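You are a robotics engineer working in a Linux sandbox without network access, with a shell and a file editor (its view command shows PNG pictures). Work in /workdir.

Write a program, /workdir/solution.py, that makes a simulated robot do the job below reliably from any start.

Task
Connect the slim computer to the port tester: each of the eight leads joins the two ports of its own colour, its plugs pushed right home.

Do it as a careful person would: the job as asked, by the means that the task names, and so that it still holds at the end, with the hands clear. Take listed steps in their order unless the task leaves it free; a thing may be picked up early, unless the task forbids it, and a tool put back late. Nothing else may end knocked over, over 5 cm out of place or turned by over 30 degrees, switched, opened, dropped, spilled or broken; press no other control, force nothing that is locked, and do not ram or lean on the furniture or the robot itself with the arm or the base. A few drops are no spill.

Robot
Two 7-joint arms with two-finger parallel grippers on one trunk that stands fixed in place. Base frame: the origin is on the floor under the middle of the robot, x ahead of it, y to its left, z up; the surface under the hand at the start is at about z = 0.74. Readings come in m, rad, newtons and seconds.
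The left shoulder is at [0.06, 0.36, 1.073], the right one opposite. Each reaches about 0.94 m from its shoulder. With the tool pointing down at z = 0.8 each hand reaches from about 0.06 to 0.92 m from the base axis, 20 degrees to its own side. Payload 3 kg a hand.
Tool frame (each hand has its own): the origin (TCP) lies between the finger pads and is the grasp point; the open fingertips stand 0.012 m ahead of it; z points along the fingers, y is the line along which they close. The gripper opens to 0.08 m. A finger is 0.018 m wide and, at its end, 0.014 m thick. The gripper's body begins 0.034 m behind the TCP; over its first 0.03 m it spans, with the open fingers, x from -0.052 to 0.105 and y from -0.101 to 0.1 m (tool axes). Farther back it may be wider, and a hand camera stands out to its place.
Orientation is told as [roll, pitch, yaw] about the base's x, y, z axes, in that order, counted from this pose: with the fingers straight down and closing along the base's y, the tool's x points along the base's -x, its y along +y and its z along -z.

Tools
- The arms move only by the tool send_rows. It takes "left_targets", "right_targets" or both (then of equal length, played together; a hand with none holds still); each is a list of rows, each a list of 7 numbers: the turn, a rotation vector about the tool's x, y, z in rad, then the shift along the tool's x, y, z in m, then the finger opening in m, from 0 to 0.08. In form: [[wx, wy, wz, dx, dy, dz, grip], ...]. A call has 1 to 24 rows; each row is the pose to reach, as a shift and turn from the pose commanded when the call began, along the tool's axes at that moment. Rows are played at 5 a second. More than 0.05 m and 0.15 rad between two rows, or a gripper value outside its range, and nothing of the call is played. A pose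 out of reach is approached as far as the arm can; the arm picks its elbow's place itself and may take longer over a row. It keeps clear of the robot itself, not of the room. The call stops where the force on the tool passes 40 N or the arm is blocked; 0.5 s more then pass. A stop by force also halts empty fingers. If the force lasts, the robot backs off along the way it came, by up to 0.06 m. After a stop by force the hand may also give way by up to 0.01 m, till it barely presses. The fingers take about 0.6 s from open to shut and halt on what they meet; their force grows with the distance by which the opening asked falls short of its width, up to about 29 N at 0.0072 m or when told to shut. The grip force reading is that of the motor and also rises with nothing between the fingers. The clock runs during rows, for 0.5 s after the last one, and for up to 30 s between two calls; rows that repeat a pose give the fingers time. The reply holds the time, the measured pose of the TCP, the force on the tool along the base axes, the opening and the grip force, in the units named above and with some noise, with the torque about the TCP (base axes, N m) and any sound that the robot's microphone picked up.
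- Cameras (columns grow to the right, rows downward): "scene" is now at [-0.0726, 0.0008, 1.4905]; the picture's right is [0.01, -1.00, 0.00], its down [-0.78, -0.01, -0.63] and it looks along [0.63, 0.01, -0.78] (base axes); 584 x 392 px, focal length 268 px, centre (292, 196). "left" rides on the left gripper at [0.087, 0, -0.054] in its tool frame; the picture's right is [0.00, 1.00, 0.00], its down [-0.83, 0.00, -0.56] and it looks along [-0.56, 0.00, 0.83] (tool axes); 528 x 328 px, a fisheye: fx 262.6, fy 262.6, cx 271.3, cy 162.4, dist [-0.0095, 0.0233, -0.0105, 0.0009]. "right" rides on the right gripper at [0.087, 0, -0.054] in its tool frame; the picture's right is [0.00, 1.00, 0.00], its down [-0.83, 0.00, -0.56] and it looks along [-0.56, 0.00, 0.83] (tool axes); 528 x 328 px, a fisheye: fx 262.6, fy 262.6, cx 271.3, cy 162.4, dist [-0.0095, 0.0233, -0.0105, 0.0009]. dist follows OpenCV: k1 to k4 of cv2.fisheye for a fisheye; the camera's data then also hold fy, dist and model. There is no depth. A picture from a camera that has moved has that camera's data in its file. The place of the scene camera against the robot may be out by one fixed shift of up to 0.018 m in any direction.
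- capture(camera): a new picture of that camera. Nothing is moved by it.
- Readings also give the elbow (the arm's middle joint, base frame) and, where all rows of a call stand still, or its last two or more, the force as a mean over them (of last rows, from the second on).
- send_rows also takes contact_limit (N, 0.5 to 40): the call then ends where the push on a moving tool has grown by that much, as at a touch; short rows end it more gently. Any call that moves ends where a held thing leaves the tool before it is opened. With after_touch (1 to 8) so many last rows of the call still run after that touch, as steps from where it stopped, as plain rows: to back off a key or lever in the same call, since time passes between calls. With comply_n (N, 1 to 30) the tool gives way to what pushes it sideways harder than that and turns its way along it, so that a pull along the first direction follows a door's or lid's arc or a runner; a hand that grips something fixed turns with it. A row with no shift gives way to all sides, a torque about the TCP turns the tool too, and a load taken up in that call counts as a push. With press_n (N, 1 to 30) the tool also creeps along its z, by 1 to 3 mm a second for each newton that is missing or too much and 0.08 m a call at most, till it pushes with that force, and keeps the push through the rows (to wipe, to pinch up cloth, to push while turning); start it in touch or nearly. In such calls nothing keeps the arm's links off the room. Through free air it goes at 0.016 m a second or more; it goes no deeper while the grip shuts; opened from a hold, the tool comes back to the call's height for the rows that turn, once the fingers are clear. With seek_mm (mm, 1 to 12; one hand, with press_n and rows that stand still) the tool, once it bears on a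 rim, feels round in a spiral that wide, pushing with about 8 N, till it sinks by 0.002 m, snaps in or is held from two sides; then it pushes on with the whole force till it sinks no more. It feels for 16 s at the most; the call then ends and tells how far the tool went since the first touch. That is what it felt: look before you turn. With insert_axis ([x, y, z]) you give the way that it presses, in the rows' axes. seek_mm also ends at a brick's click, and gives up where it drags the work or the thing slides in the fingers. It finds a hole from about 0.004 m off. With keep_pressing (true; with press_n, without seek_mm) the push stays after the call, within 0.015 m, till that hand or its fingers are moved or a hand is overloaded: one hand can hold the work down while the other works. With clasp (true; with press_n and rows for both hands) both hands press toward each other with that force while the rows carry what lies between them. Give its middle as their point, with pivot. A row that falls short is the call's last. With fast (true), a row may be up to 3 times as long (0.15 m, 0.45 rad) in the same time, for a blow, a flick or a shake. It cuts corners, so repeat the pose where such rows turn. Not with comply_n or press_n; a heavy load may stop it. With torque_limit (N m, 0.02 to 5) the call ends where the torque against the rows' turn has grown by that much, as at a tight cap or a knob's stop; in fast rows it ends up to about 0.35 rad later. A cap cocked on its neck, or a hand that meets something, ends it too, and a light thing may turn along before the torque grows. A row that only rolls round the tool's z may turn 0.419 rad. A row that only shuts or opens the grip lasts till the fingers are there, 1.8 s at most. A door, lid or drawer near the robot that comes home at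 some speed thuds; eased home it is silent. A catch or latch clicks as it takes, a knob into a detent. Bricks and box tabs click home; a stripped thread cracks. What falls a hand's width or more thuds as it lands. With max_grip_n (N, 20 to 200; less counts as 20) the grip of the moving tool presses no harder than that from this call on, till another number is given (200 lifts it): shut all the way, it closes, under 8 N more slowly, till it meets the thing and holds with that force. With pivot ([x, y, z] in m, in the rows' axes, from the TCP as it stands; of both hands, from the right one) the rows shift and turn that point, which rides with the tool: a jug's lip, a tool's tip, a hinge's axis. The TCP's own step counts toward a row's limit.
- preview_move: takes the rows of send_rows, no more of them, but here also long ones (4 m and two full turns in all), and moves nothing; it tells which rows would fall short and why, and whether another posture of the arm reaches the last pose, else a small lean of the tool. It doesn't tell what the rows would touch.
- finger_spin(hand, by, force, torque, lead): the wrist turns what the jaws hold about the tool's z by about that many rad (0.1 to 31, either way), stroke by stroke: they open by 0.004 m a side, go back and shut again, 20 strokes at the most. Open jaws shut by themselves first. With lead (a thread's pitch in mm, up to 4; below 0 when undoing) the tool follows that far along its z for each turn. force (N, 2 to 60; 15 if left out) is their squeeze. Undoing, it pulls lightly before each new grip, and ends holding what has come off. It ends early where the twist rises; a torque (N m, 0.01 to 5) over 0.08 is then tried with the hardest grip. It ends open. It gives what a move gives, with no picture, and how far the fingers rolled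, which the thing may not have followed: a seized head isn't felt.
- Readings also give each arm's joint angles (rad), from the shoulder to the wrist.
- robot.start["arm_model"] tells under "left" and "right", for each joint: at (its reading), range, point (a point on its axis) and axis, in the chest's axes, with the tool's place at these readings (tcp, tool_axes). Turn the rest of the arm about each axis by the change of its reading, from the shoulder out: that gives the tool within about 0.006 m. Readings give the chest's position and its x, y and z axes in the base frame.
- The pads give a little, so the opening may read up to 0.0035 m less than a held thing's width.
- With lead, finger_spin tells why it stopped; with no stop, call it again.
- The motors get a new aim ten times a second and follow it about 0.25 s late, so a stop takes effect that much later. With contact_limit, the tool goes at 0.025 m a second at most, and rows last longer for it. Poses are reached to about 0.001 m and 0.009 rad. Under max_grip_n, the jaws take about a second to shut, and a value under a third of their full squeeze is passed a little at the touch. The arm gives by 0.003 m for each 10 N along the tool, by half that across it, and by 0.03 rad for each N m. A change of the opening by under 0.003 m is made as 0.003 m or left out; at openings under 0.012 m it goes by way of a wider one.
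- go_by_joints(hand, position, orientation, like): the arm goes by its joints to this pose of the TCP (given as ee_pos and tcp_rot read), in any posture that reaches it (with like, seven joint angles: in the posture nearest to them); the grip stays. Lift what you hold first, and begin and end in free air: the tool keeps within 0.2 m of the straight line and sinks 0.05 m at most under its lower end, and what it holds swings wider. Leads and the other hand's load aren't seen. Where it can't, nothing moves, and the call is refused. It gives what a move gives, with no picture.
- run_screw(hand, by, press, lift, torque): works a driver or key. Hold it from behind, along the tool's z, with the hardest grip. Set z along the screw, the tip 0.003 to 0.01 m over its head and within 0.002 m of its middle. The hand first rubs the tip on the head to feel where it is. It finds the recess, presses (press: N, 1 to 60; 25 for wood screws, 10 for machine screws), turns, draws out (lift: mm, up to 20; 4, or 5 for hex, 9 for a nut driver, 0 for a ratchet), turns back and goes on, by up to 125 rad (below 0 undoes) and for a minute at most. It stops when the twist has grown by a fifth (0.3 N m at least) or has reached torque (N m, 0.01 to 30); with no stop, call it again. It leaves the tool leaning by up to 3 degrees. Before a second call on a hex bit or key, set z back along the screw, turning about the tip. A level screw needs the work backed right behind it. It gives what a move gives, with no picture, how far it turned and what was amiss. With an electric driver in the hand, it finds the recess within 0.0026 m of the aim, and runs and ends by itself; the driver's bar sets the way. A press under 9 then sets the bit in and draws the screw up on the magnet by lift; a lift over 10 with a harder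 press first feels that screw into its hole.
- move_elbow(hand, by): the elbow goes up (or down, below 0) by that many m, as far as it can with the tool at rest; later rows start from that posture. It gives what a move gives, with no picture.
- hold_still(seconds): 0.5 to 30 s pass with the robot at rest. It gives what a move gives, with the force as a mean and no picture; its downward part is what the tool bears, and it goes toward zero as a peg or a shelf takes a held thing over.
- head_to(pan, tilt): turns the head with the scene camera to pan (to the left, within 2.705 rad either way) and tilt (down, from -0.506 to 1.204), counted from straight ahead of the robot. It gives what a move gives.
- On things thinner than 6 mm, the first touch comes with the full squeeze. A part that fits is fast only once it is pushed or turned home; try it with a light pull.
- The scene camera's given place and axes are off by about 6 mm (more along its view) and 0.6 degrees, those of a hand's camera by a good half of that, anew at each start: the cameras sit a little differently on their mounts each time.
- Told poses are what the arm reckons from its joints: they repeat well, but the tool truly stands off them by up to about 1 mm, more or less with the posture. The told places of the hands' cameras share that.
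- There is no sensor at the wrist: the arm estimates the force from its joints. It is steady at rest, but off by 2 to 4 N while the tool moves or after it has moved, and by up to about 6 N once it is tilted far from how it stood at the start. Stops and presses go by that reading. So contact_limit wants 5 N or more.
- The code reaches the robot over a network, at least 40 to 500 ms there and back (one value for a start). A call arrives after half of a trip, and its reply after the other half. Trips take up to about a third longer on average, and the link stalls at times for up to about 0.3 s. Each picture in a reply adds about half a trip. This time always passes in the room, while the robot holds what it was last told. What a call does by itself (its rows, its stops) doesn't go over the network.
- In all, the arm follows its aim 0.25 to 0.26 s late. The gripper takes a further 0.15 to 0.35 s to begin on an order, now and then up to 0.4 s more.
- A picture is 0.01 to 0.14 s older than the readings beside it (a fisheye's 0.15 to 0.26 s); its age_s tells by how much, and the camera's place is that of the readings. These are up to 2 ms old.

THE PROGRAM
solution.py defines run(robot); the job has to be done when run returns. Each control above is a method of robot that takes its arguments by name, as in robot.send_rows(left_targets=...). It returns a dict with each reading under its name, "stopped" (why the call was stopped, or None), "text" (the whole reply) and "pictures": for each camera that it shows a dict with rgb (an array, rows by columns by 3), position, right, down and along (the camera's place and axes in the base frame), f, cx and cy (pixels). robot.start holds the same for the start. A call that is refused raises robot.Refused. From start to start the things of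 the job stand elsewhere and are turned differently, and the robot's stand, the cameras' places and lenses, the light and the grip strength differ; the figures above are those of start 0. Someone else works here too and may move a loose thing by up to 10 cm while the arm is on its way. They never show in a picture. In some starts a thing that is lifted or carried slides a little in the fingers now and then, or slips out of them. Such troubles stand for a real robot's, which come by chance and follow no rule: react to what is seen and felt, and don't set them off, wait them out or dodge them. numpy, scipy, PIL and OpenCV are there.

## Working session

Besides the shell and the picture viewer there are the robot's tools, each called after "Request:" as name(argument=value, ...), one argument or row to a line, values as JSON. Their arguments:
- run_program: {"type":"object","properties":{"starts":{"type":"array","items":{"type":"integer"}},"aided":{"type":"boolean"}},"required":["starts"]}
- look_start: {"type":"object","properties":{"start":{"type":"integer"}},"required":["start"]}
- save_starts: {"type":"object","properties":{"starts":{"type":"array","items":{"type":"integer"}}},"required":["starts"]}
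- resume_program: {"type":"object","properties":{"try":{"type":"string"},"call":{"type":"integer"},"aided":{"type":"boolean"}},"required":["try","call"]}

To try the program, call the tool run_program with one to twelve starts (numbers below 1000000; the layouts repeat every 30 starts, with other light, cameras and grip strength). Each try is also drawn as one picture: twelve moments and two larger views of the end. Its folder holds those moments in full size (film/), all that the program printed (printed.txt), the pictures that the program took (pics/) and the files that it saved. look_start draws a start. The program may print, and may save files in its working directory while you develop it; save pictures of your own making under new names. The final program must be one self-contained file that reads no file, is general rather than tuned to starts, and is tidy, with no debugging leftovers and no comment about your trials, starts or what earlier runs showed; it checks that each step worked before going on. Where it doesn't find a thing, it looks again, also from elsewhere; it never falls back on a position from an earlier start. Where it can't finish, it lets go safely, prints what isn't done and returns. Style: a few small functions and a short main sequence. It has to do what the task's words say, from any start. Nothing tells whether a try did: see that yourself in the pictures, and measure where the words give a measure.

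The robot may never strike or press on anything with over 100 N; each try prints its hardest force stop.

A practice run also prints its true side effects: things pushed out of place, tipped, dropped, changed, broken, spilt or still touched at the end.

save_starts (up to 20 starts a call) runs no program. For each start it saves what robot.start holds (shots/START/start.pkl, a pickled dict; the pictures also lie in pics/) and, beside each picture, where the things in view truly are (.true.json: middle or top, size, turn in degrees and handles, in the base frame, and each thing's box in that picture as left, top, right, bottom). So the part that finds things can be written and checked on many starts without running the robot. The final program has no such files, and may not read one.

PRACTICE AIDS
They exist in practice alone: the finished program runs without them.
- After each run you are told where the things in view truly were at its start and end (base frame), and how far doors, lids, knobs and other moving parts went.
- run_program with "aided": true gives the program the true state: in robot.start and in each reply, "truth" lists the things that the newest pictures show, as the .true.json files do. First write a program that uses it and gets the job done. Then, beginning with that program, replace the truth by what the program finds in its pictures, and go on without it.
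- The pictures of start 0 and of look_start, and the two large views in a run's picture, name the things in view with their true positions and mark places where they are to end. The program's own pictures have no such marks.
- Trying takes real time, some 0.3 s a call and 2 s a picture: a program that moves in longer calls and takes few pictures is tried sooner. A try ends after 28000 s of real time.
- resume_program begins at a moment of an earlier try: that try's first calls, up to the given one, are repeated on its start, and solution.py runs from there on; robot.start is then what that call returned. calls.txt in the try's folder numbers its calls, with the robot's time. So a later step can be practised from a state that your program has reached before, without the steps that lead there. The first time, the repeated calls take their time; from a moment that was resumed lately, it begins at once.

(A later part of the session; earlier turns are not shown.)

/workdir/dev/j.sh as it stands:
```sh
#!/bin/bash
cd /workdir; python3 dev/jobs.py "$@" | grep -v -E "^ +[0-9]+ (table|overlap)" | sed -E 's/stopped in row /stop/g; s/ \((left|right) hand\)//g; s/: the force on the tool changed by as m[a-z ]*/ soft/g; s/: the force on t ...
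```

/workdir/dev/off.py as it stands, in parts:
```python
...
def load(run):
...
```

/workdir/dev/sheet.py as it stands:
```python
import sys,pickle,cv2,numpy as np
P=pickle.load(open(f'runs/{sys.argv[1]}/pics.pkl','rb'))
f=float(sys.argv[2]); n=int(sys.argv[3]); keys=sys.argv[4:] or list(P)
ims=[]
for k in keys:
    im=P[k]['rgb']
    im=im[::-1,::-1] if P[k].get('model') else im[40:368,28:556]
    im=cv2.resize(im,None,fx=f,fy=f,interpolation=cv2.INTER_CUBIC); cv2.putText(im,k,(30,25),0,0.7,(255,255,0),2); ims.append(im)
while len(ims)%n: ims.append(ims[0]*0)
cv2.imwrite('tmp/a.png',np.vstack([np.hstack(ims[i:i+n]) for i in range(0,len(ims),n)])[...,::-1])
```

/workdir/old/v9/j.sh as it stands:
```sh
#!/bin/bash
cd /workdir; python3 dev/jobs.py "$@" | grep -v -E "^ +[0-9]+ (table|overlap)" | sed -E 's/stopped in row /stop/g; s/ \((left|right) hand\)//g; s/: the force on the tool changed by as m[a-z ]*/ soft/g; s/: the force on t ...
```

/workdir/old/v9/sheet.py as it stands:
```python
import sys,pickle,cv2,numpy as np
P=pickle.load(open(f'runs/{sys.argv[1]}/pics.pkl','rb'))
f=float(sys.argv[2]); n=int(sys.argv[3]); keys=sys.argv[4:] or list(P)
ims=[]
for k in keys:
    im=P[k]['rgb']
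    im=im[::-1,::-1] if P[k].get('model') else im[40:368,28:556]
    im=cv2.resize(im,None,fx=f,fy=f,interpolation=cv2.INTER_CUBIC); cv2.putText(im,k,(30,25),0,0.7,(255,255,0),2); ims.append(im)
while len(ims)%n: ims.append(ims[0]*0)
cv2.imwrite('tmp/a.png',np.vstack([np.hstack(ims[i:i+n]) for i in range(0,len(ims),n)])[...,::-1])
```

View /workdir/tmp/b.png

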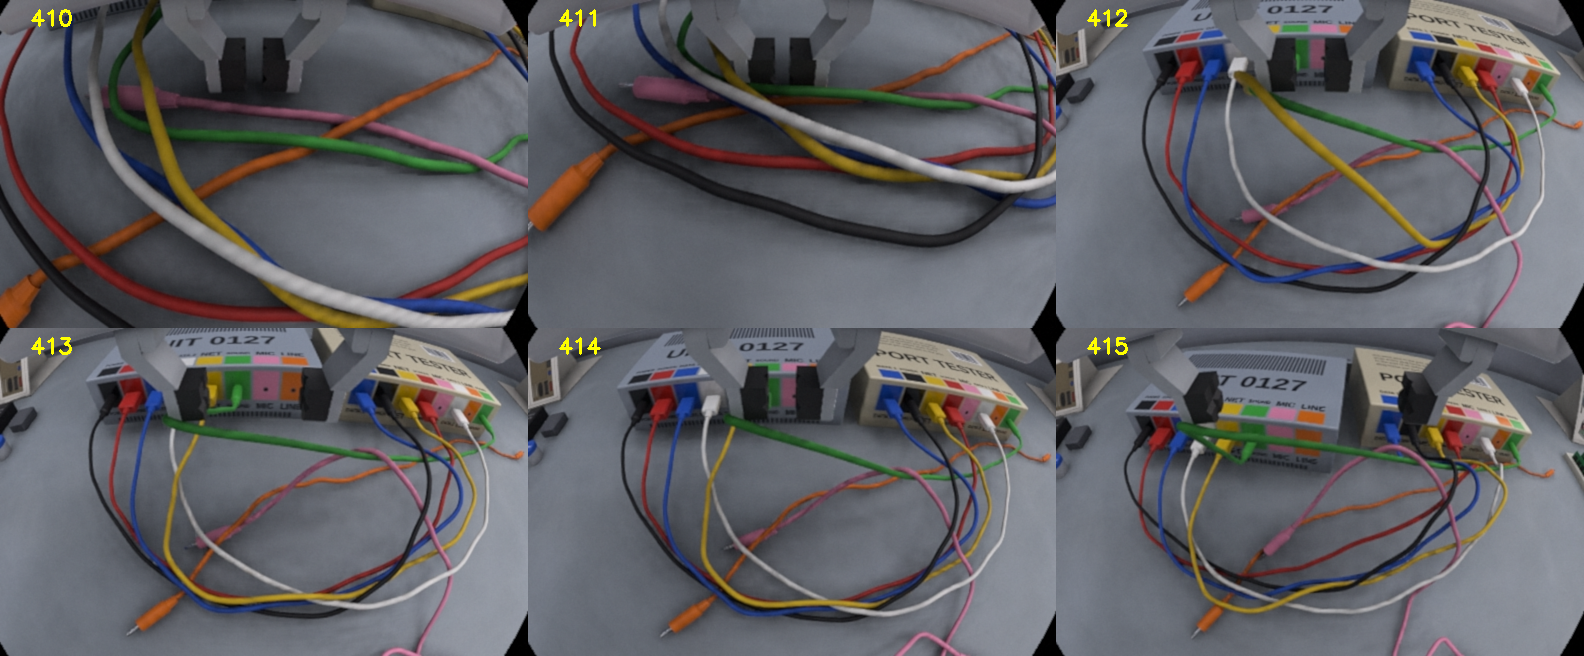

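View /workdir/tmp/a.png

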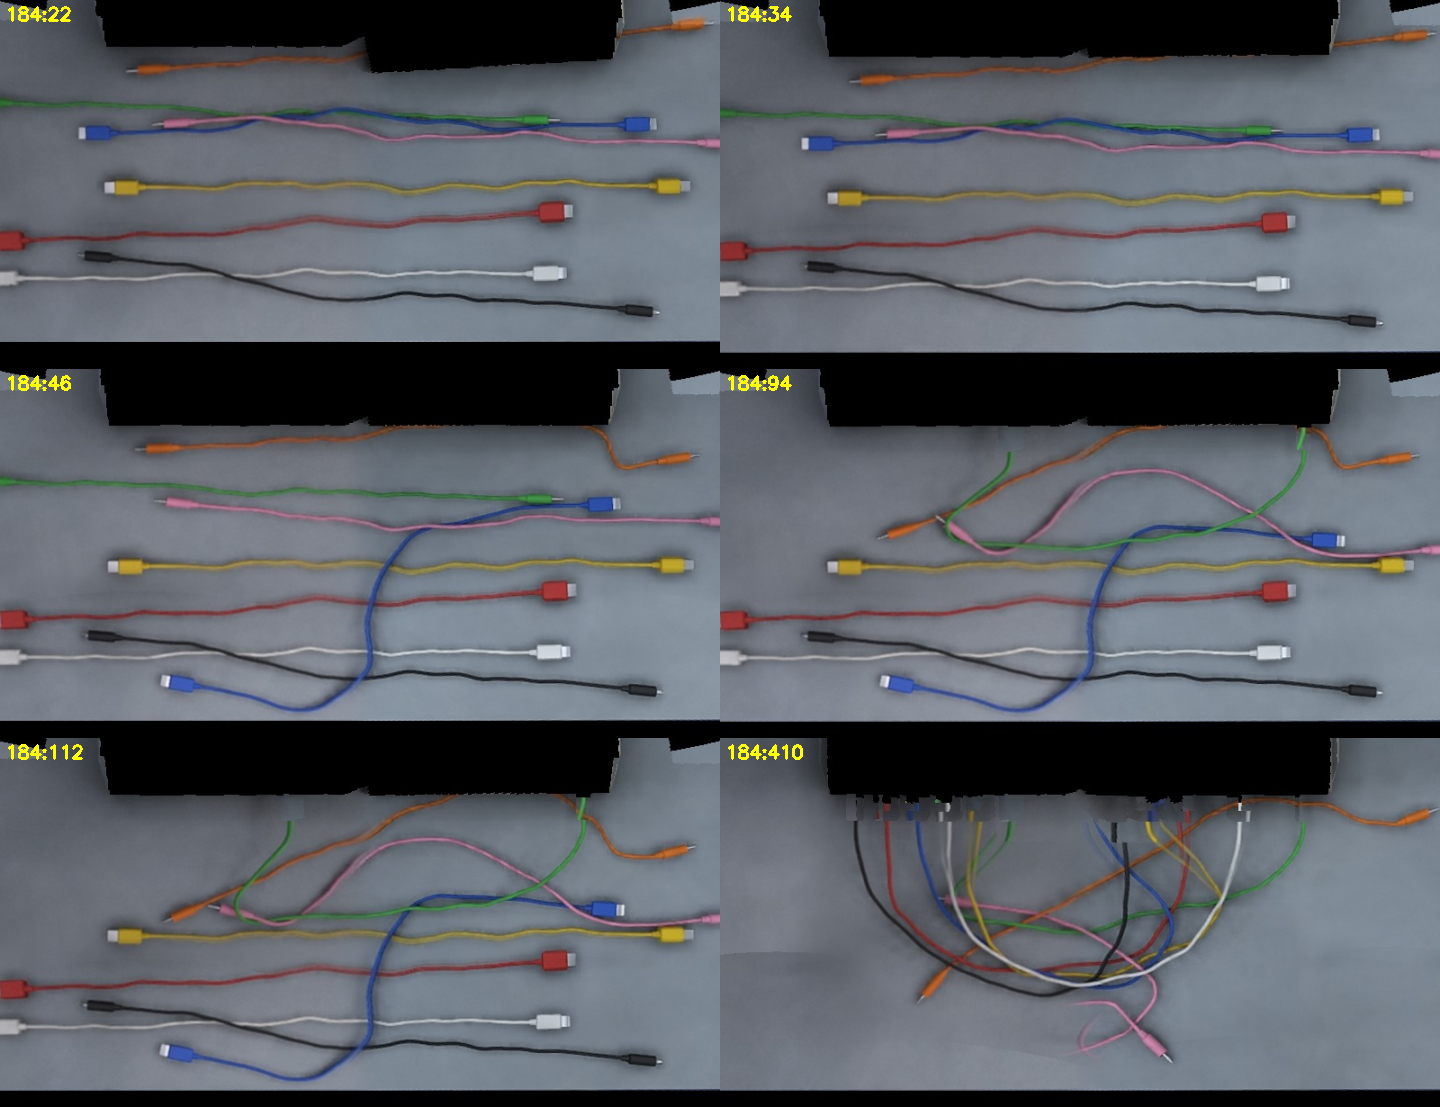

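```bash
cd /workdir; W=200 dev/j.sh 044_start46 | grep -v -E "insert.*OK.*OK" | head -30; grep -E "overlap left|TAUT|put " runs/044_start46/log.txt | head -14 | cut -c1-150; python3 - <<'E'
import pickle,cv2,numpy as np
P=pickle.load(open('runs/044_start184/pics.pkl','rb'))
ims=[P[k]['rgb'] for k in ('419','423','0')]
P=pickle.load(open('runs/044_start46/pics.pkl','rb'))
ims+=[P[k]['rgb'] for k in ('0','20','21')]
cv2.imwrite('tmp/a.png',np.vstack([np.hstack(ims[:3]),np.hstack(ims[3:])])[...,::-1])
E
```

```text
== 044_start46
   20 left 5.0 blaredbluwhiyelgrepinora [0.7935 0.1658 0.7856 0.0077 0.024 0.0597] 0.16 [1. 1. 1. 0.7 1. 1. 1. 1.]
   39 right 4.4 blublayelredpinwhioragre [0.8067 -0.1325 0.7802 -0.0022 0.0026 0.0313] 0.26 [1. 1. 0.9 0.9 1. 0.4 1. 0.9]
   58 shoved [-4.4 4.2 -3.] [-14.2 7.4 0.9]
 BOXl166[23.9, 8.2, 0.5, -106.7]
 <stop9 soft>
   74 shoved [-27.9 -0.7 -6.7] [-1.2 0.3 2.9]
 <stop8 soft>
   84 shoved [-27.5 -0.2 -2.] [-3.3 0.1 0.1]
 noway:Lgre
92 p42 Lblu move 1.33: fit0.89 move(1.29 b16) w14.9 <stop4 soft> put
 noway:Lgre
115 p48 Rgre comb 3.12: len0.09
134 p54 Lgre move 1.6: fit0.81 NOWAY
 noway:Lgre
148 p60 Lyel insert 0.0: fit0.88 roll1.6 insert(0.87 b28) w13.9
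234 p72 Lgre move 3.46: fit0.82 NOWAY
 noway:Lgre
248 p78 Lpin rake 1.8: fit0.8 rake len0.037
 noway:Lgre
271 p86 Lpin insert 1.06: fit0.86 insert(1.06 b25) w8.6
377 p99 Lgre move 5.26: fit0.82 NOWAY
 noway:Lgre
391 p105 Rred insert 0.21: fit0.89 insert(0.36 b39) r5.3 r5.3 w5.3
458 p115 Lgre move 6.06: fit0.82 NOWAY
472 p121 Lgre move 8.86: fit0.82 NOWAY
486 p127 Lgre move 10.66: fit0.83 NOWAY
 noway:Lgre
500 p133 Lbla insert 0.21: fit0.87 insert(0.21 b41) r5.5 r5.8 w5.8
 noway:Lgre
[55 t=76 p26] overlap left [-38.4  52.    4.2  30. ]
[71 t=103 p34] overlap left [-46.8  14.5   3.8  22.6]
[81 t=121 p38] overlap left [-43.9  13.    3.   22.4]
[91 t=138 p42] overlap left [-44.1  13.2   3.7  22.3]
[103 t=169 p44] put [0.6018 0.2957 0.7538 0.     0.002  1.5708] [ 0.7 -1.4  2.4  0.  -2.  -5.8] 0.0149
[114 t=198 p48] overlap left [-44.1  10.8   3.6  20.8]
[133 t=250 p54] overlap left [-61.9  11.    2.5  21. ]
[147 t=288 p60] overlap left [-64.9  10.6   3.9  20.6]
[233 t=444 p72] overlap left [-75.2  11.1   4.   21.1]
[247 t=482 p78] overlap left [-77.   12.3   3.2  22.3]
[270 t=534 p86] overlap left [-66.5  12.7   3.5  22. ]
[376 t=726 p99] overlap left [-97.5  12.5   3.1  15.8]
[390 t=763 p105] overlap left [-96.8  10.9   3.1  15.9]
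[457 t=875 p115] overlap left [-92.2  12.8   3.4  16.2]
```

View /workdir/tmp/a.png

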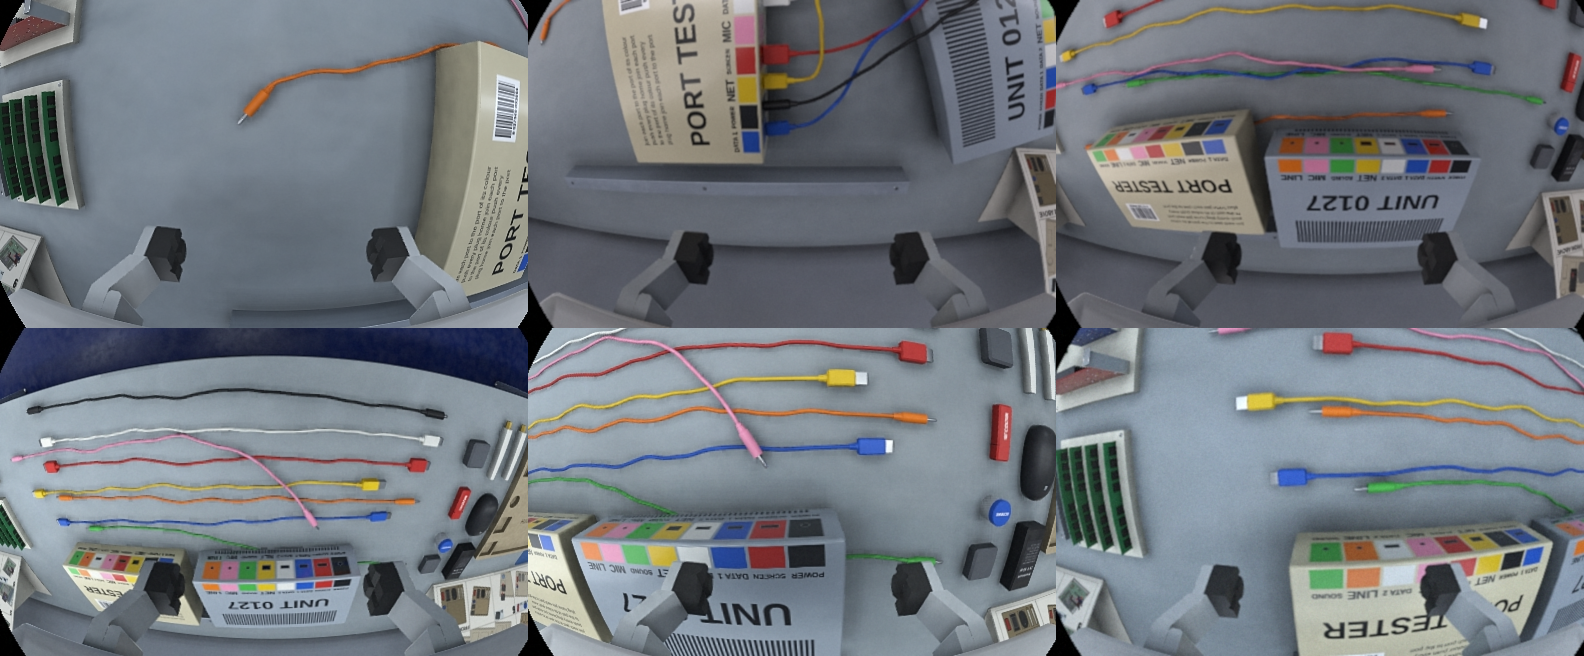

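```bash
cd /workdir; grep -v "joints\|  end " runs/044_start47/log.txt | awk -F'[][ ]' '$2>=189 && $2<=262' | grep -v " push " | cut -c1-190; python3 dev/sheet.py 044_start47 1.0 3 55 59 60 61 62 63
```

```text
[189 t=369 p57] JOB right blue insert 0.0
[193 t=374 p59] fit blue 0.9 [ 0.6527 -0.3942  0.7443] [-0.0118  0.0169 -1.2813] 3.0 [-0.2  0.2]
[193 t=374 p59] WAY ('insert', np.float64(0.0), np.float64(0.016), array([-0.023,  0.009,  0.   ]))
[197 t=381 p59] down [-0.1 -0.1  0.5  0.   2.  -3.7] [2.1 1.4 4.1] [-0.194  0.668  0.159  2.033 -0.218  0.456  1.412]
[198 t=383 p59] took right blue 0.0153 [ 0.0231 -0.0094 -0.     -0.002 ] [1.9 1.4 4.1]
[203 t=398 p60] box left 142 [0.1 0.1 0.2 1.6 0.6 0.7] 0.77
[203 t=398 p60]    edge -1.2 -0.256 0.05
[207 t=413 p61] box right 151 [ 0.2  0.1 -0.7  0.5  1.3  0.8] 0.76
[207 t=413 p61]    edge 0.1 -0.001 0.01
[215 t=424 p61]    reply: heard: snap
[218 t=427 p61] pushed right blue (0, 0) -0.6 {'snap'}
[220 t=430 p61]    off [-1.3  0.6 -0.7]
[223 t=440 p61]    reply: stopped in row 14 (left hand): the force on the tool changed by as much as was asked; the commanded pose now lies on the row's line, as far along as the tool got
[229 t=454 p61] regrip 0.0084 0.015 [ 0.5 -0.4 -0.4  3.2 -0.   0.9] [-0.6  0.2  3.5] [ 0.044  0.749  0.693  1.869  0.888  0.339 -0.314] [-1.065  1.464  1.299  2.162 -1.105  0.668 -0.791]
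[234 t=463 p62] regrip2 0.0084 0.0 [ 0.042  0.747  0.695  1.869  0.89   0.339 -0.316]
[236 t=465 p63] took left blue 0.0155 [ 0.0245 -0.0076  0.0022  0.0012] [ 3.6  5.9 -1.2]
[240 t=478 p63]    reply: stopped in row 22 (left hand): the force on the tool changed by as much as was asked; the commanded pose now lies on the row's line, as far along as the tool got
[240 t=478 p63] TAUT left [0.588 0.121 0.859] [ 0.606  0.182  0.838 -0.001 -0.01   0.567] [-1.2  0.8 -0.3]
[244 t=491 p64] put [ 0.6764  0.3123  0.7535  0.     -0.0012  1.5708] [-2.2 -0.7  3.2  2.   1.2  0.2] 0.016
[248 t=515 p64] CHECKPOINT 248 [([0.001797, -0.000123, -0.005154, 0.001608, 1.4e-05, -0.004845], [0.764486, 0.125969, 0.78124, 0.001207, 0.001341, 0.004467], ['black', 'red', 'blue', 'white'
[254 t=521 p68] box left 175 [-13.1 -27.3  -0.1  -1.1   0.1 177.8] 0.75
[254 t=521 p68] box right 189 [-0.2  0.   0.3  0.2 -1.  -1. ] 0.77
[260 t=528 p72] overlap left [-75.  -16.7  -0.8  10. ]
[260 t=528 p72] overlap right [ -6.5 -33.5  -0.1  10. ]
[261 t=534 p72] JOB left green move 1.4
```

View /workdir/tmp/a.png

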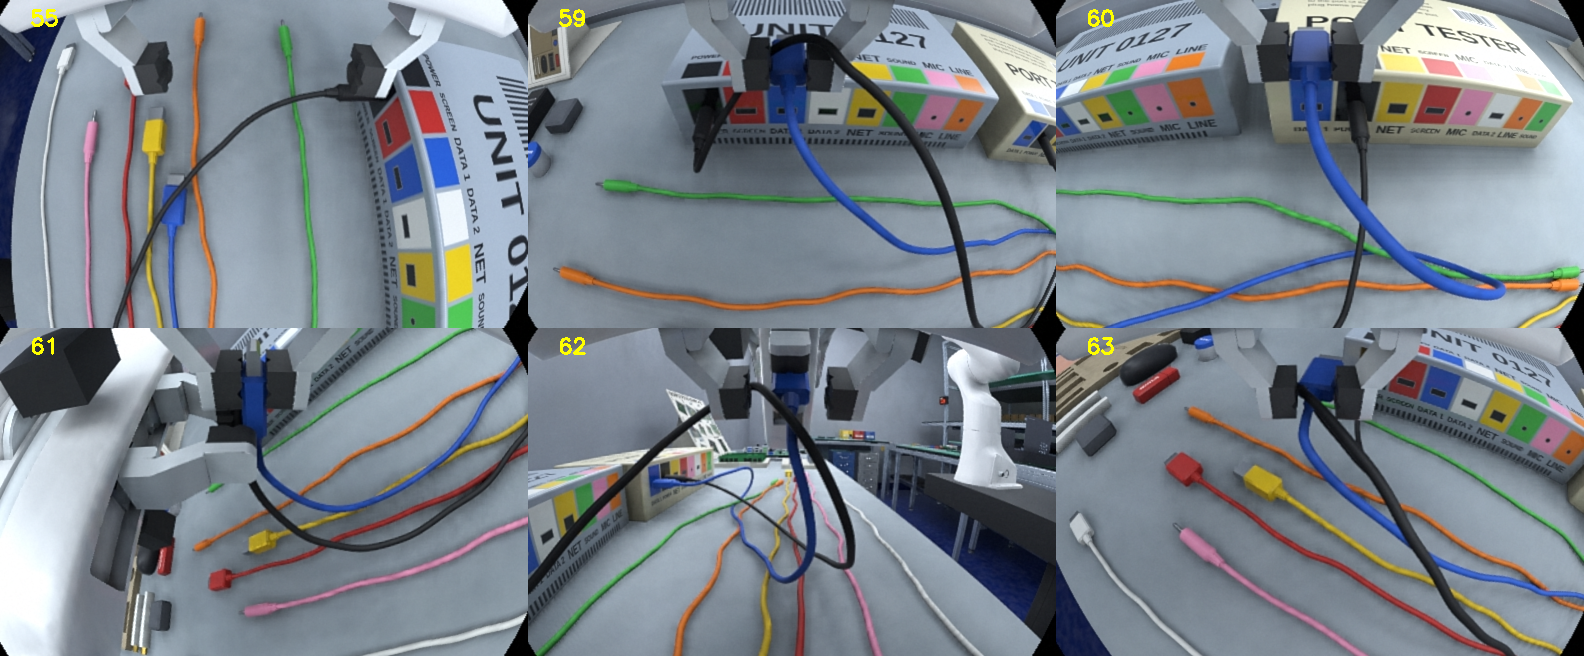

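```bash
cd /workdir; grep -v "joints\|  end " runs/044_start47/log.txt | awk -F'[][ ]' '$2>=395 && $2<=470' | cut -c1-150 | head -50; python3 dev/sheet.py 044_start47 1.0 3 107 108 109 110 111 112
```

```text
[395 t=806 p107] took left orange 0.0087 [ 0.0204 -0.0083 -0.002  -0.    ] [-1.   1.5 -1.4]
[400 t=822 p108] box right 158 [-0.   0.4  0.2 -0.6  2.  -0.1] 0.75
[400 t=822 p108]    edge 0.7 0.057 0.01
[403 t=828 p108]    push -16.0 [-15.6   0.3  -0.3] [-0.3 -0.2  3.8] 0.0087 0
[404 t=829 p108]    push -14.0 [-13.6   0.4   0.4] [-0.8  1.1  1.8] 0.0087 0
[405 t=830 p108]    push -12.0 [-11.5  -0.4  -0.3] [-3.9  0.1 -0.3] 0.0087 0
[406 t=831 p108]    push -10.0 [-10.6  -0.3  -0.1] [-4.3 -0.2  0.6] 0.0087 0
[407 t=832 p108]    push -8.0 [-8.  -0.3  0. ] [-3.3 -0.3 -0. ] 0.0087 0
[408 t=833 p108]    push -6.0 [-6.6 -0.4 -0.3] [-6.   0.3  0.4] 0.0087 0
[409 t=834 p108]    push -4.0 [-5.8 -0.2  0.1] [-9.9 -0.1  0.5] 0.0087 0
[410 t=835 p108]    push -2.0 [-5.1 -0.3  0.1] [-13.1  -1.3   2.2] 0.0087 0
[411 t=836 p108]    reply: heard: snap
[411 t=836 p108]    push -0.0 [-1.6 -0.3  0. ] [-9.4 -0.9  3. ] 0.0087 0
[412 t=837 p108]    push 2.0 [-0.5 -0.4 -0.4] [-10.5  -1.9   2.5] 0.0087 0
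[413 t=838 p108]    push 4.0 [-0.3 -0.4 -0.5] [-18.6  -2.6   4.4] 0.0087 1
[414 t=839 p108] pushed right orange (0, 0) -0.3 {'snap'}
[416 t=842 p108]    off [-3.  -0.1  1. ]
[420 t=856 p109] box left 169 [ 0.7  0.   0.2  1.1 -0.5  0.1] 0.77
[420 t=856 p109]    edge -0.2 0.058 0.02
[423 t=862 p109]    push -16.0 [-15.5   0.4  -0.6] [-1.5  1.1 -0.3] 0.0087 0
[424 t=863 p109]    push -14.0 [-13.9  -0.1  -0.8] [-0.3  1.6 -1.3] 0.0087 0
[425 t=864 p109]    push -12.0 [-12.7  -0.6  -0.3] [-4.4  5.  -0.8] 0.0085 0
[426 t=865 p109]    push -10.0 [-12.4  -0.6  -0.4] [-10.6   7.    1.1] 0.0085 0
[427 t=866 p109]    push -8.0 [-11.9  -0.4  -0. ] [-13.2   7.6   0.9] 0.0085 0
[428 t=867 p109]    push -6.0 [-11.6  -0.3   0.2] [-19.9  11.6   3.4] 0.0085 1
[430 t=871 p109]    push -5.4 [-10.9  -0.5   0.4] [-20.8  10.9   2.9] 0.0085 0
[431 t=872 p109]    push -5.2 [-10.9  -0.5   0.4] [-20.9  10.7   2.7] 0.0085 1
[433 t=875 p109]    push -4.9 [-10.3  -0.2   0.5] [-20.7  10.5   3.7] 0.0085 0
[434 t=876 p109]    push -4.7 [-10.3  -0.2   0.5] [-20.7  10.5   3.6] 0.0085 1
[436 t=880 p109]    push -4.4 [-9.7 -0.2  0.7] [-19.3  11.6   3.6] 0.0085 0
[437 t=881 p109]    push -3.6 [-9.7 -0.2  0.7] [-19.3  11.6   3.7] 0.0085 1
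[439 t=885 p109]    push -2.8 [-8.9 -0.1  0.6] [-19.4   9.1   3.2] 0.0087 0
[440 t=886 p109]    push -2.0 [-8.5 -0.2  0.7] [-22.4  12.6   4.1] 0.0087 1
[442 t=889 p109]    push -2.0 [-5.2 -0.5  1.8] [-13.6   8.6   3.2] 0.0087 0
[443 t=890 p109]    push -0.0 [-4.6 -0.4  1.8] [-20.5  13.4   5.7] 0.0087 0
[444 t=891 p109]    push 0.3 [-4.5 -0.4  1.8] [-20.4  13.5   5.6] 0.0087 1
[446 t=895 p109]    push 0.7 [-4.3 -0.5  1.8] [-18.2  11.6   3.5] 0.0087 2
[448 t=899 p109]    push 1.9 [-4.  -0.2  1.6] [-22.7  13.7   4.4] 0.0087 3
[449 t=900 p109] pushed left orange (0, 0) -4.0 set()
[451 t=901 p110]    push -16.0 [-15.3  -0.1  -0.4] [0.9 0.5 0.5] 0.0088 0
[452 t=902 p110]    push -14.0 [-13.4   0.2  -0.4] [-0.3  1.6 -1.8] 0.0088 0
[453 t=903 p110]    push -12.0 [-11.3  -0.1  -0. ] [-1.   1.9 -0.9] 0.0088 0
[454 t=904 p110]    push -10.0 [-10.1  -0.2  -0.2] [-2.   2.4 -0.8] 0.0088 0
[455 t=905 p110]    push -8.0 [-8.5 -0.6 -0.4] [-4.5  3.9  0.4] 0.0088 0
[456 t=906 p110]    push -6.0 [-7.  -0.2 -0.1] [-4.   2.7 -0.4] 0.0088 0
[457 t=907 p110]    push -4.0 [-6.8 -0.2 -0.1] [-9.7  5.9  2.3] 0.0088 0
[458 t=908 p110]    push -2.0 [-6.4  0.1 -0.2] [-17.4  12.1   3.6] 0.0087 1
[460 t=912 p110]    push -1.4 [-5.9  0.1 -0.1] [-18.6  11.1   2.6] 0.0087 0
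[461 t=913 p110]    push -1.2 [-5.7  0.1 -0.3] [-17.5  10.    1.6] 0.0087 1
[463 t=916 p110]    push -0.7 [-5.6  0.1 -0.3] [-22.4  13.1   4.9] 0.0087 2
```

View /workdir/tmp/a.png

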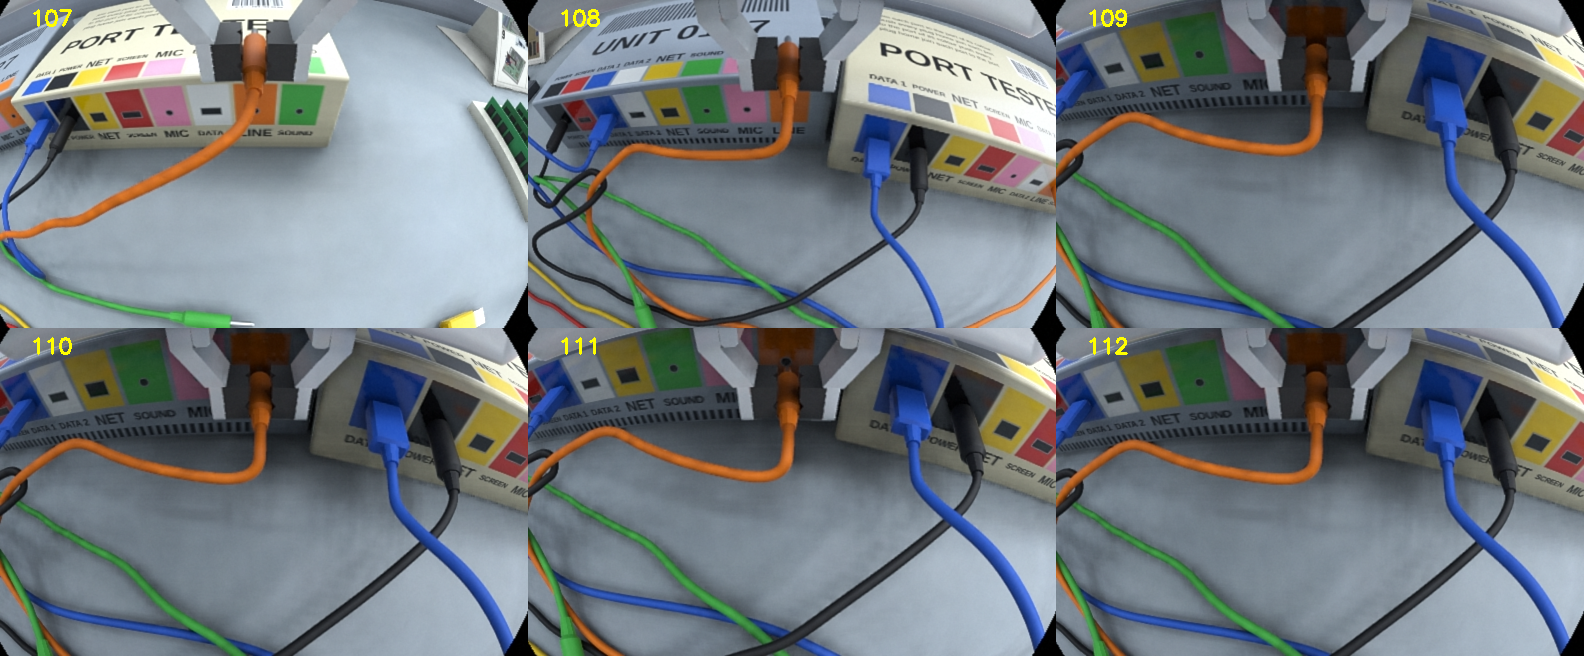

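```bash
cd /workdir; W=330 dev/j.sh 044_start42; W=250 dev/j.sh 044_start183 044_start45 | grep -v -E "insert [0-9.]+: fit[0-9.]+ insert\([^)]*\)( r[0-9.]+)* w[0-9.]+( e[-0-9./]+( ~)? OK[-0-9.]+)*$"
```

```text
== 044_start42
   20 left 4.7 blaredbluwhiyelgrepinora [0.7603 0.2808 0.7814 -0.0004 0.0033 0.0669] 0.12 [1. 1. 1. 0.9 1. 1. 1. 1.]
   39 right 4.2 blublayelredpinwhioragre [0.7596 -0.0243 0.7817 0.001 0.0037 -0.0712] 0.14 [1. 1. 1. 1. 1. 0.5 1. 1.]
50 p22 Lgre move 1.2: fit0.81 move(1.2 b21) w8.6 put
72 p28 Rgre rake 1.8: fit0.87 rake len0.087
95 p36 Lyel move 1.38: fit0.88 move(1.38 b1) w14.1 put
116 p42 Lblu comb 3.48: len0.085
134 p48 Rblu insert 0.35: fit0.89 insert(0.35 b10 p-0.33) w15.0
143 p50 Lblu insert 0.09: fit0.88 insert(0.09 b16) w15.0 e-0.2/0.016 ~ x1.4 e-0.7/-0.009 OK0.5 regrip 0.0032 <right far> regrip 0.0032 <right far> TAUT <stop18 soft> put BOXr195[1.9, 2.6, 0.3, -23.8]
230 p61 Rblu insert 1.99: fit0.31 up[1.2, 3.4] NOWAY
245 p67 Rblu insert 2.83: fit0.3 up[2.6, 3.8] move(3.23 b23 p-0.33) w16.3 <stop4 soft> put
269 p73 Rblu insert 3.59: fit0.82 roll0.2 up[2.1, 11.5] move(3.99 b28 p-0.22) w14.6 <stop4 soft> put
293 p79 Rblu tug 3.66: <stop12 soft> tug 0.0023
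313 p85 Rblu insert 4.39: fit0.86 up[0.2, 8.1] move(4.79 b28 p-0.22) w14.8 <stop4 soft> put
337 p91 Rblu insert 5.19: fit0.76 up[1.3, 6.3] move(5.59 b29 p-0.22) w14.8 <stop4 soft> put
361 p97 Rblu insert 5.99: fit0.89 up[-0.1, 7.5] move(6.39 b28 p-0.22) w14.8 put
385 p103 Rblu tug 4.46: <stop12 soft> tug 0.0021
405 p109 Ryel insert 0.07: fit0.88 insert(0.07 b22 p-0.11) w14.1
415 p111 Lyel insert 0.0: fit0.88 insert(0.0 b21) w14.1 e0.2/0.0 OK-0.2 e-0.7/0.003 ~ OK0.4
475 p119 Rora insert 0.03: fit0.84 insert(0.03 b17) w8.4
485 p121 Lora insert 0.0: fit0.82 insert(0.0 b21) w8.6 e0.1/0.007 ~ OK0.5 e-0.7/-0.011 OK1.3
542 p129 Rblu tug 6.5: <stop11 soft> tug 0.0
560 p135 Rblu insert 5.95: fit0.88 up[3.8, 8.4] move(6.29 b20 p-0.33) w14.8 put
589 p145 Rblu rake 2.26: fit0.87 roll1.6 move(6.99 b30 p-0.22) w8.2 put
614 p152 Rgre insert 1.11: fit0.81 insert(1.0 b21) w8.4
624 p154 Lgre insert 0.0: fit0.81 insert(0.17 b21) w8.4 e1.1/0.035 OK-0.0 e-0.5/0.008 ~ OK1.0
682 p162 Rblu tug 6.86: tug 0.0027
714 p172 Lred insert 0.21: fit0.9 insert(0.26 b39) r5.7 w5.7
725 p174 Rred insert 0.21: fit0.9 insert(0.4 b39) r5.5 r5.7 w5.7 e-0.7/0.005 OK0.6 e-0.6/0.003 OK0.1
790 p186 Lpin insert 0.0: fit0.79 insert(0.06 b21) w8.6
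799 p188 Rpin insert 0.0: fit0.8 insert(0.0 b21) w8.6 e0.0/-0.008 ~ OK0.8 e0.3/0.029 OK0.1
863 p200 Lwhi insert 0.21: fit0.84 insert(0.27 b39) r5.5 r5.5 w5.5
878 p202 Rwhi insert 0.0: fit0.86 insert(0.0 b23) w15.0 e-0.5/0.006 OK1.0 e0.8/0.002 OK0.3
938 p214 Lbla insert 0.21: fit0.87 insert(0.21 b41) r5.9 w5.9
949 p216 Rbla insert 0.07: fit0.86 insert(0.07 b26 p-0.11) w10.6 e-0.4/-0.08 OK0.9 e0.0/0.07 OK0.1
1009 p228 Rblu insert 9.59: fit0.72 up[3.6, 7.1] insert(7.59 b29 p-0.22) w7.8 regrip 0.0154 regrip2 0.0154 w15.0 e0.4/-0.011 x-8.8 x-8.5 OK0.2
== 044_start183
   20 left 4.3 blaredbluwhiyelgrepinora [0.7731 0.1193 0.7818 0.0039 0.0018 -0.0037] 0.21 [1. 1. 1. 0.8 1. 1. 1. 1.]
   39 right 5.0 blublayelredpinwhioragre [0.735 -0.1744 0.7859 0. 0.0266 0.047] 0.16 [1. 1. 1. 1. 1. 0.5 1. 1.]
 <stop16 HARD>
   52 shoved [-10.2 2.1 -5.] [-0.2 -1.8 -0.8]
 BOXr196[22.1, 0.7, -3.3, -16.7]
60 p26 Rgre move 1.4: fit0.81 move(1.4 b21 p0.34) w8.3 put
82 p32 Lyel rake 1.8: fit0.87 rake dn1.8 len0.082
105 p40 Lgre comb 3.77: len0.16
140 p52 Lgre insert 0.0: fit0.81 up[0.6, 5.2] insert(0.0 b21) w8.5 e-0.3/0.039 OK0.7 e-1.0/-0.055 ~ OK0.5 BOXl163[0.6, 0.7, -1.7, -3.3]
206 p62 Ryel insert 0.0: fit0.88 insert(0.0 b21) w13.9 e-0.2/-0.009 OK0.4 e-1.0/0.005 ~ OK0.4 BOXl144[0.5, 0.8, -1.7, -2.8]
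407 p92 Lred insert 0.21: fit0.89 insert(0.21 b39) r5.3 r5.3 w5.3 e-0.9/0.003 OK0.9 BOXl87[-1.0, -0.1, 1.2, 9.0] e-0.6/-0.017 ~ x-6.2 ~ x-6.7 OK2.0
497 p104 Rora insert 0.0: fit0.83 insert(0.0 b21) w8.3 e0.3/-0.049 OK1.0 e-0.1/0.047 ~ OK1.2 BOXl154[0.7, 0.9, -1.9, -1.5]
554 p112 Lwhi insert 0.21: fit0.83 move(1.23 b19) w15.0 put
594 p120 Rwhi insert 0.0: fit0.87 insert(0.0 b23) dn1.1 w15.1 e0.6/-0.111 OK-1.1 e0.8/-0.0 OK0.5
== 044_start45
   20 left 5.8 blaredbluwhiyelgrepinora [0.6229 0.2204 0.7814 0.0045 0.0008 -0.0034] 0.15 [1. 1. 1. 1. 1. 1. 1. 1.]
   39 right 4.7 blublayelredpinwhioragre [0.6129 -0.0795 0.7816 0.0019 0.005 0.0605] 0.14 [1. 1. 1. 1. 1. 0.6 1. 1.]
56 p26 Rgre rake 1.8: fit0.81 rake len0.077
85 p38 Rora comb 3.33: len0.13
103 p44 Lgre move 1.53: fit0.82 move(1.58 b1 p0.17) w8.7 put
126 p50 Lblu insert 1.0: fit0.8 insert(1.0 b23) dn1.6 w14.9
135 p52 Rblu insert 0.0: fit0.9 insert(0.0 b23) w14.9 e-0.9/0.008 ~ OK0.8 e0.3/0.022 ~ OK2.6 BOXr187[0.7, 2.0, 0.3, -14.6]
261 p70 Rora insert 1.0: fit0.82 insert(1.0 b21) dn1.3 w8.7
270 p72 Lora insert 0.0: fit0.83 insert(0.0 b21) w8.4 e2.8/0.024 x-12.4 x-12.1 ~ x-6.0 x-12.6 ~ x-5.0 e-0.6/0.004 OK1.4 regrip 0.0087 regrip2 0.0087 w8.7 e-1.6/0.096 ~ OK1.5
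544 p108 Lwhi insert 0.21: fit0.81 roll0.2 insert(0.21 b39) r5.3 r5.6 w5.6
623 p120 Lred insert 0.21: fit0.9 insert(0.3 b39) r5.6 w5.6 e-0.1/0.014 OK-0.7 BOXl80[1.0, -0.3, -0.1, -1.7] e-1.3/0.004 OK-0.1
```

```bash
cd /workdir; W=420 dev/j.sh 044_start47 | tail -n +24 | sed -E 's/ ~//g; s/regrip2 [0-9.]+//g' | cut -c1-330 | tail -22; grep TAUT runs/044_start47/log.txt | tail -8 | cut -c1-140
```

```text
1645 p334 Lbla move 3.0: fit0.85 move(3.0 b25 p0.34) w11.1 put
1668 p340 Ryel insert 0.28: fit0.89 insert(0.21 b37) r6.0 w6.0
1680 p342 Lyel insert 0.21: fit0.87 insert(0.3 b37) r5.9 w5.9 e0.2/-0.063 OK-0.9 e-0.7/0.008 OK0.2
1741 p350 Lgre insert 1.09: fit0.75 insert(1.0 b21) dn1.3 w8.5
1751 p352 Rgre insert 0.0: fit0.82 insert(0.0 b21) w8.8 e-0.2/0.019 OK-0.1 e0.3/0.083 OK-0.1
1809 p360 Rbla move 1.35: fit0.84 up[-0.7, 3.1] move(1.35 b6) w10.8 <stop22 soft> TAUT put
1841 p371 Lbla insert 1.81: fit0.86 insert(1.81 b41) r5.9 w5.9
1853 p373 Rbla insert 1.8: fit0.67 insert(1.8 b25) dn1.1 w12.0 <pop | stop15: the force on the tool changed by> TAUT put put <pop | stop12: the force on the tool changed by> TAUT [seat left white None] [seat left orange 1.6]
   1904 PRESS left orange 0.0016000000000000016
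 r6.0 w6.0 [seat right white None]
1942 p404 Rwhi comb 3.36: dn1.8 len0.085
1968 p414 Rwhi move 2.36: fit0.7 up[1.8, 7.3] move(2.2 b23) dn1.3 w14.8 put
1999 p424 Rwhi move 2.12: fit0.8 up[1.0, 5.9] move(2.15 b6) w15.3 <stop4 soft> put
2029 p434 Rwhi tug 2.66: tug 0.0028
2056 p444 Rwhi move 2.8: fit0.82 move(2.8 b23) w15.3 put
2085 p454 Rwhi tug 3.46: tug 0.0029
2113 p464 Lwhi move 2.26: fit0.69 up[4.5, 5.3] move(2.2 b23) dn3.4
   2126 SLIDE 0.05
 w15.7 <stop11 soft> TAUT <stop13 soft> put <stop11 soft> TAUT <stop4 soft> TAUT <stop3 soft> TAUT <stop4 soft> TAUT <pop> <stopped HARD41 N (t> BOXl11[-124.1, 103.1, 1.6, -408.7] BOXl6[-96.8, 168.0, -4.0, -255.5] BOXl11[-108.6, 131.5, 4.9, -229.2] BOXl25[-131.0, 67.9, 1.3, -197.0] BOXl6[-110.8, 192.4, 1.3, -341.8]
   2166 Stopped: The box on the left is lost from sight.
   2170 Not plugged in on the left: black, white
   2170 Not plugged in on the right: black, white
[1821 t=3481 p362] TAUT right [ 0.548 -0.117  0.784] [ 0.524 -0.149  0.809  0.002 -0.061  1.334] [0.2 1.6 0.6]
[1863 t=3570 p375] TAUT left [0.689 0.26  0.784] [0.62  0.192 0.834 0.002 0.002 1.021] [-1.5  0.9 -2.5] right [ 0.53  -0.158  0.786] [ 0.58 
[1877 t=3626 p377] TAUT right [ 0.568 -0.34   0.757] [ 0.565 -0.348  0.943 -0.004  0.004 -1.45 ] [0.1 1.4 1.2]
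[2130 t=4149 p468] TAUT left [ 0.605 -0.092  0.789] [ 0.549  0.018  0.811 -0.005 -0.017  1.283] [ 1.7 -2.3 -2.3]
[2135 t=4163 p469] TAUT left [ 0.562 -0.009  0.759] [ 0.562 -0.008  0.937  0.01  -0.019  1.281] [-0.1 -3.5 -5.2]
[2139 t=4170 p470] TAUT left [ 0.562 -0.008  0.893] [ 0.561 -0.     0.942  0.014 -0.014  1.251] [ 1.6 -3.1 -5.4]
[2143 t=4174 p471] TAUT left [ 0.561 -0.002  0.93 ] [ 0.559  0.006  0.937  0.014 -0.022  1.22 ] [ 2.  -5.7 -8. ]
[2147 t=4180 p472] TAUT left [0.559 0.004 0.935] [ 0.553  0.035  0.943  0.026 -0.021  1.121] [ 1.5 -5.1 -5.3]
```

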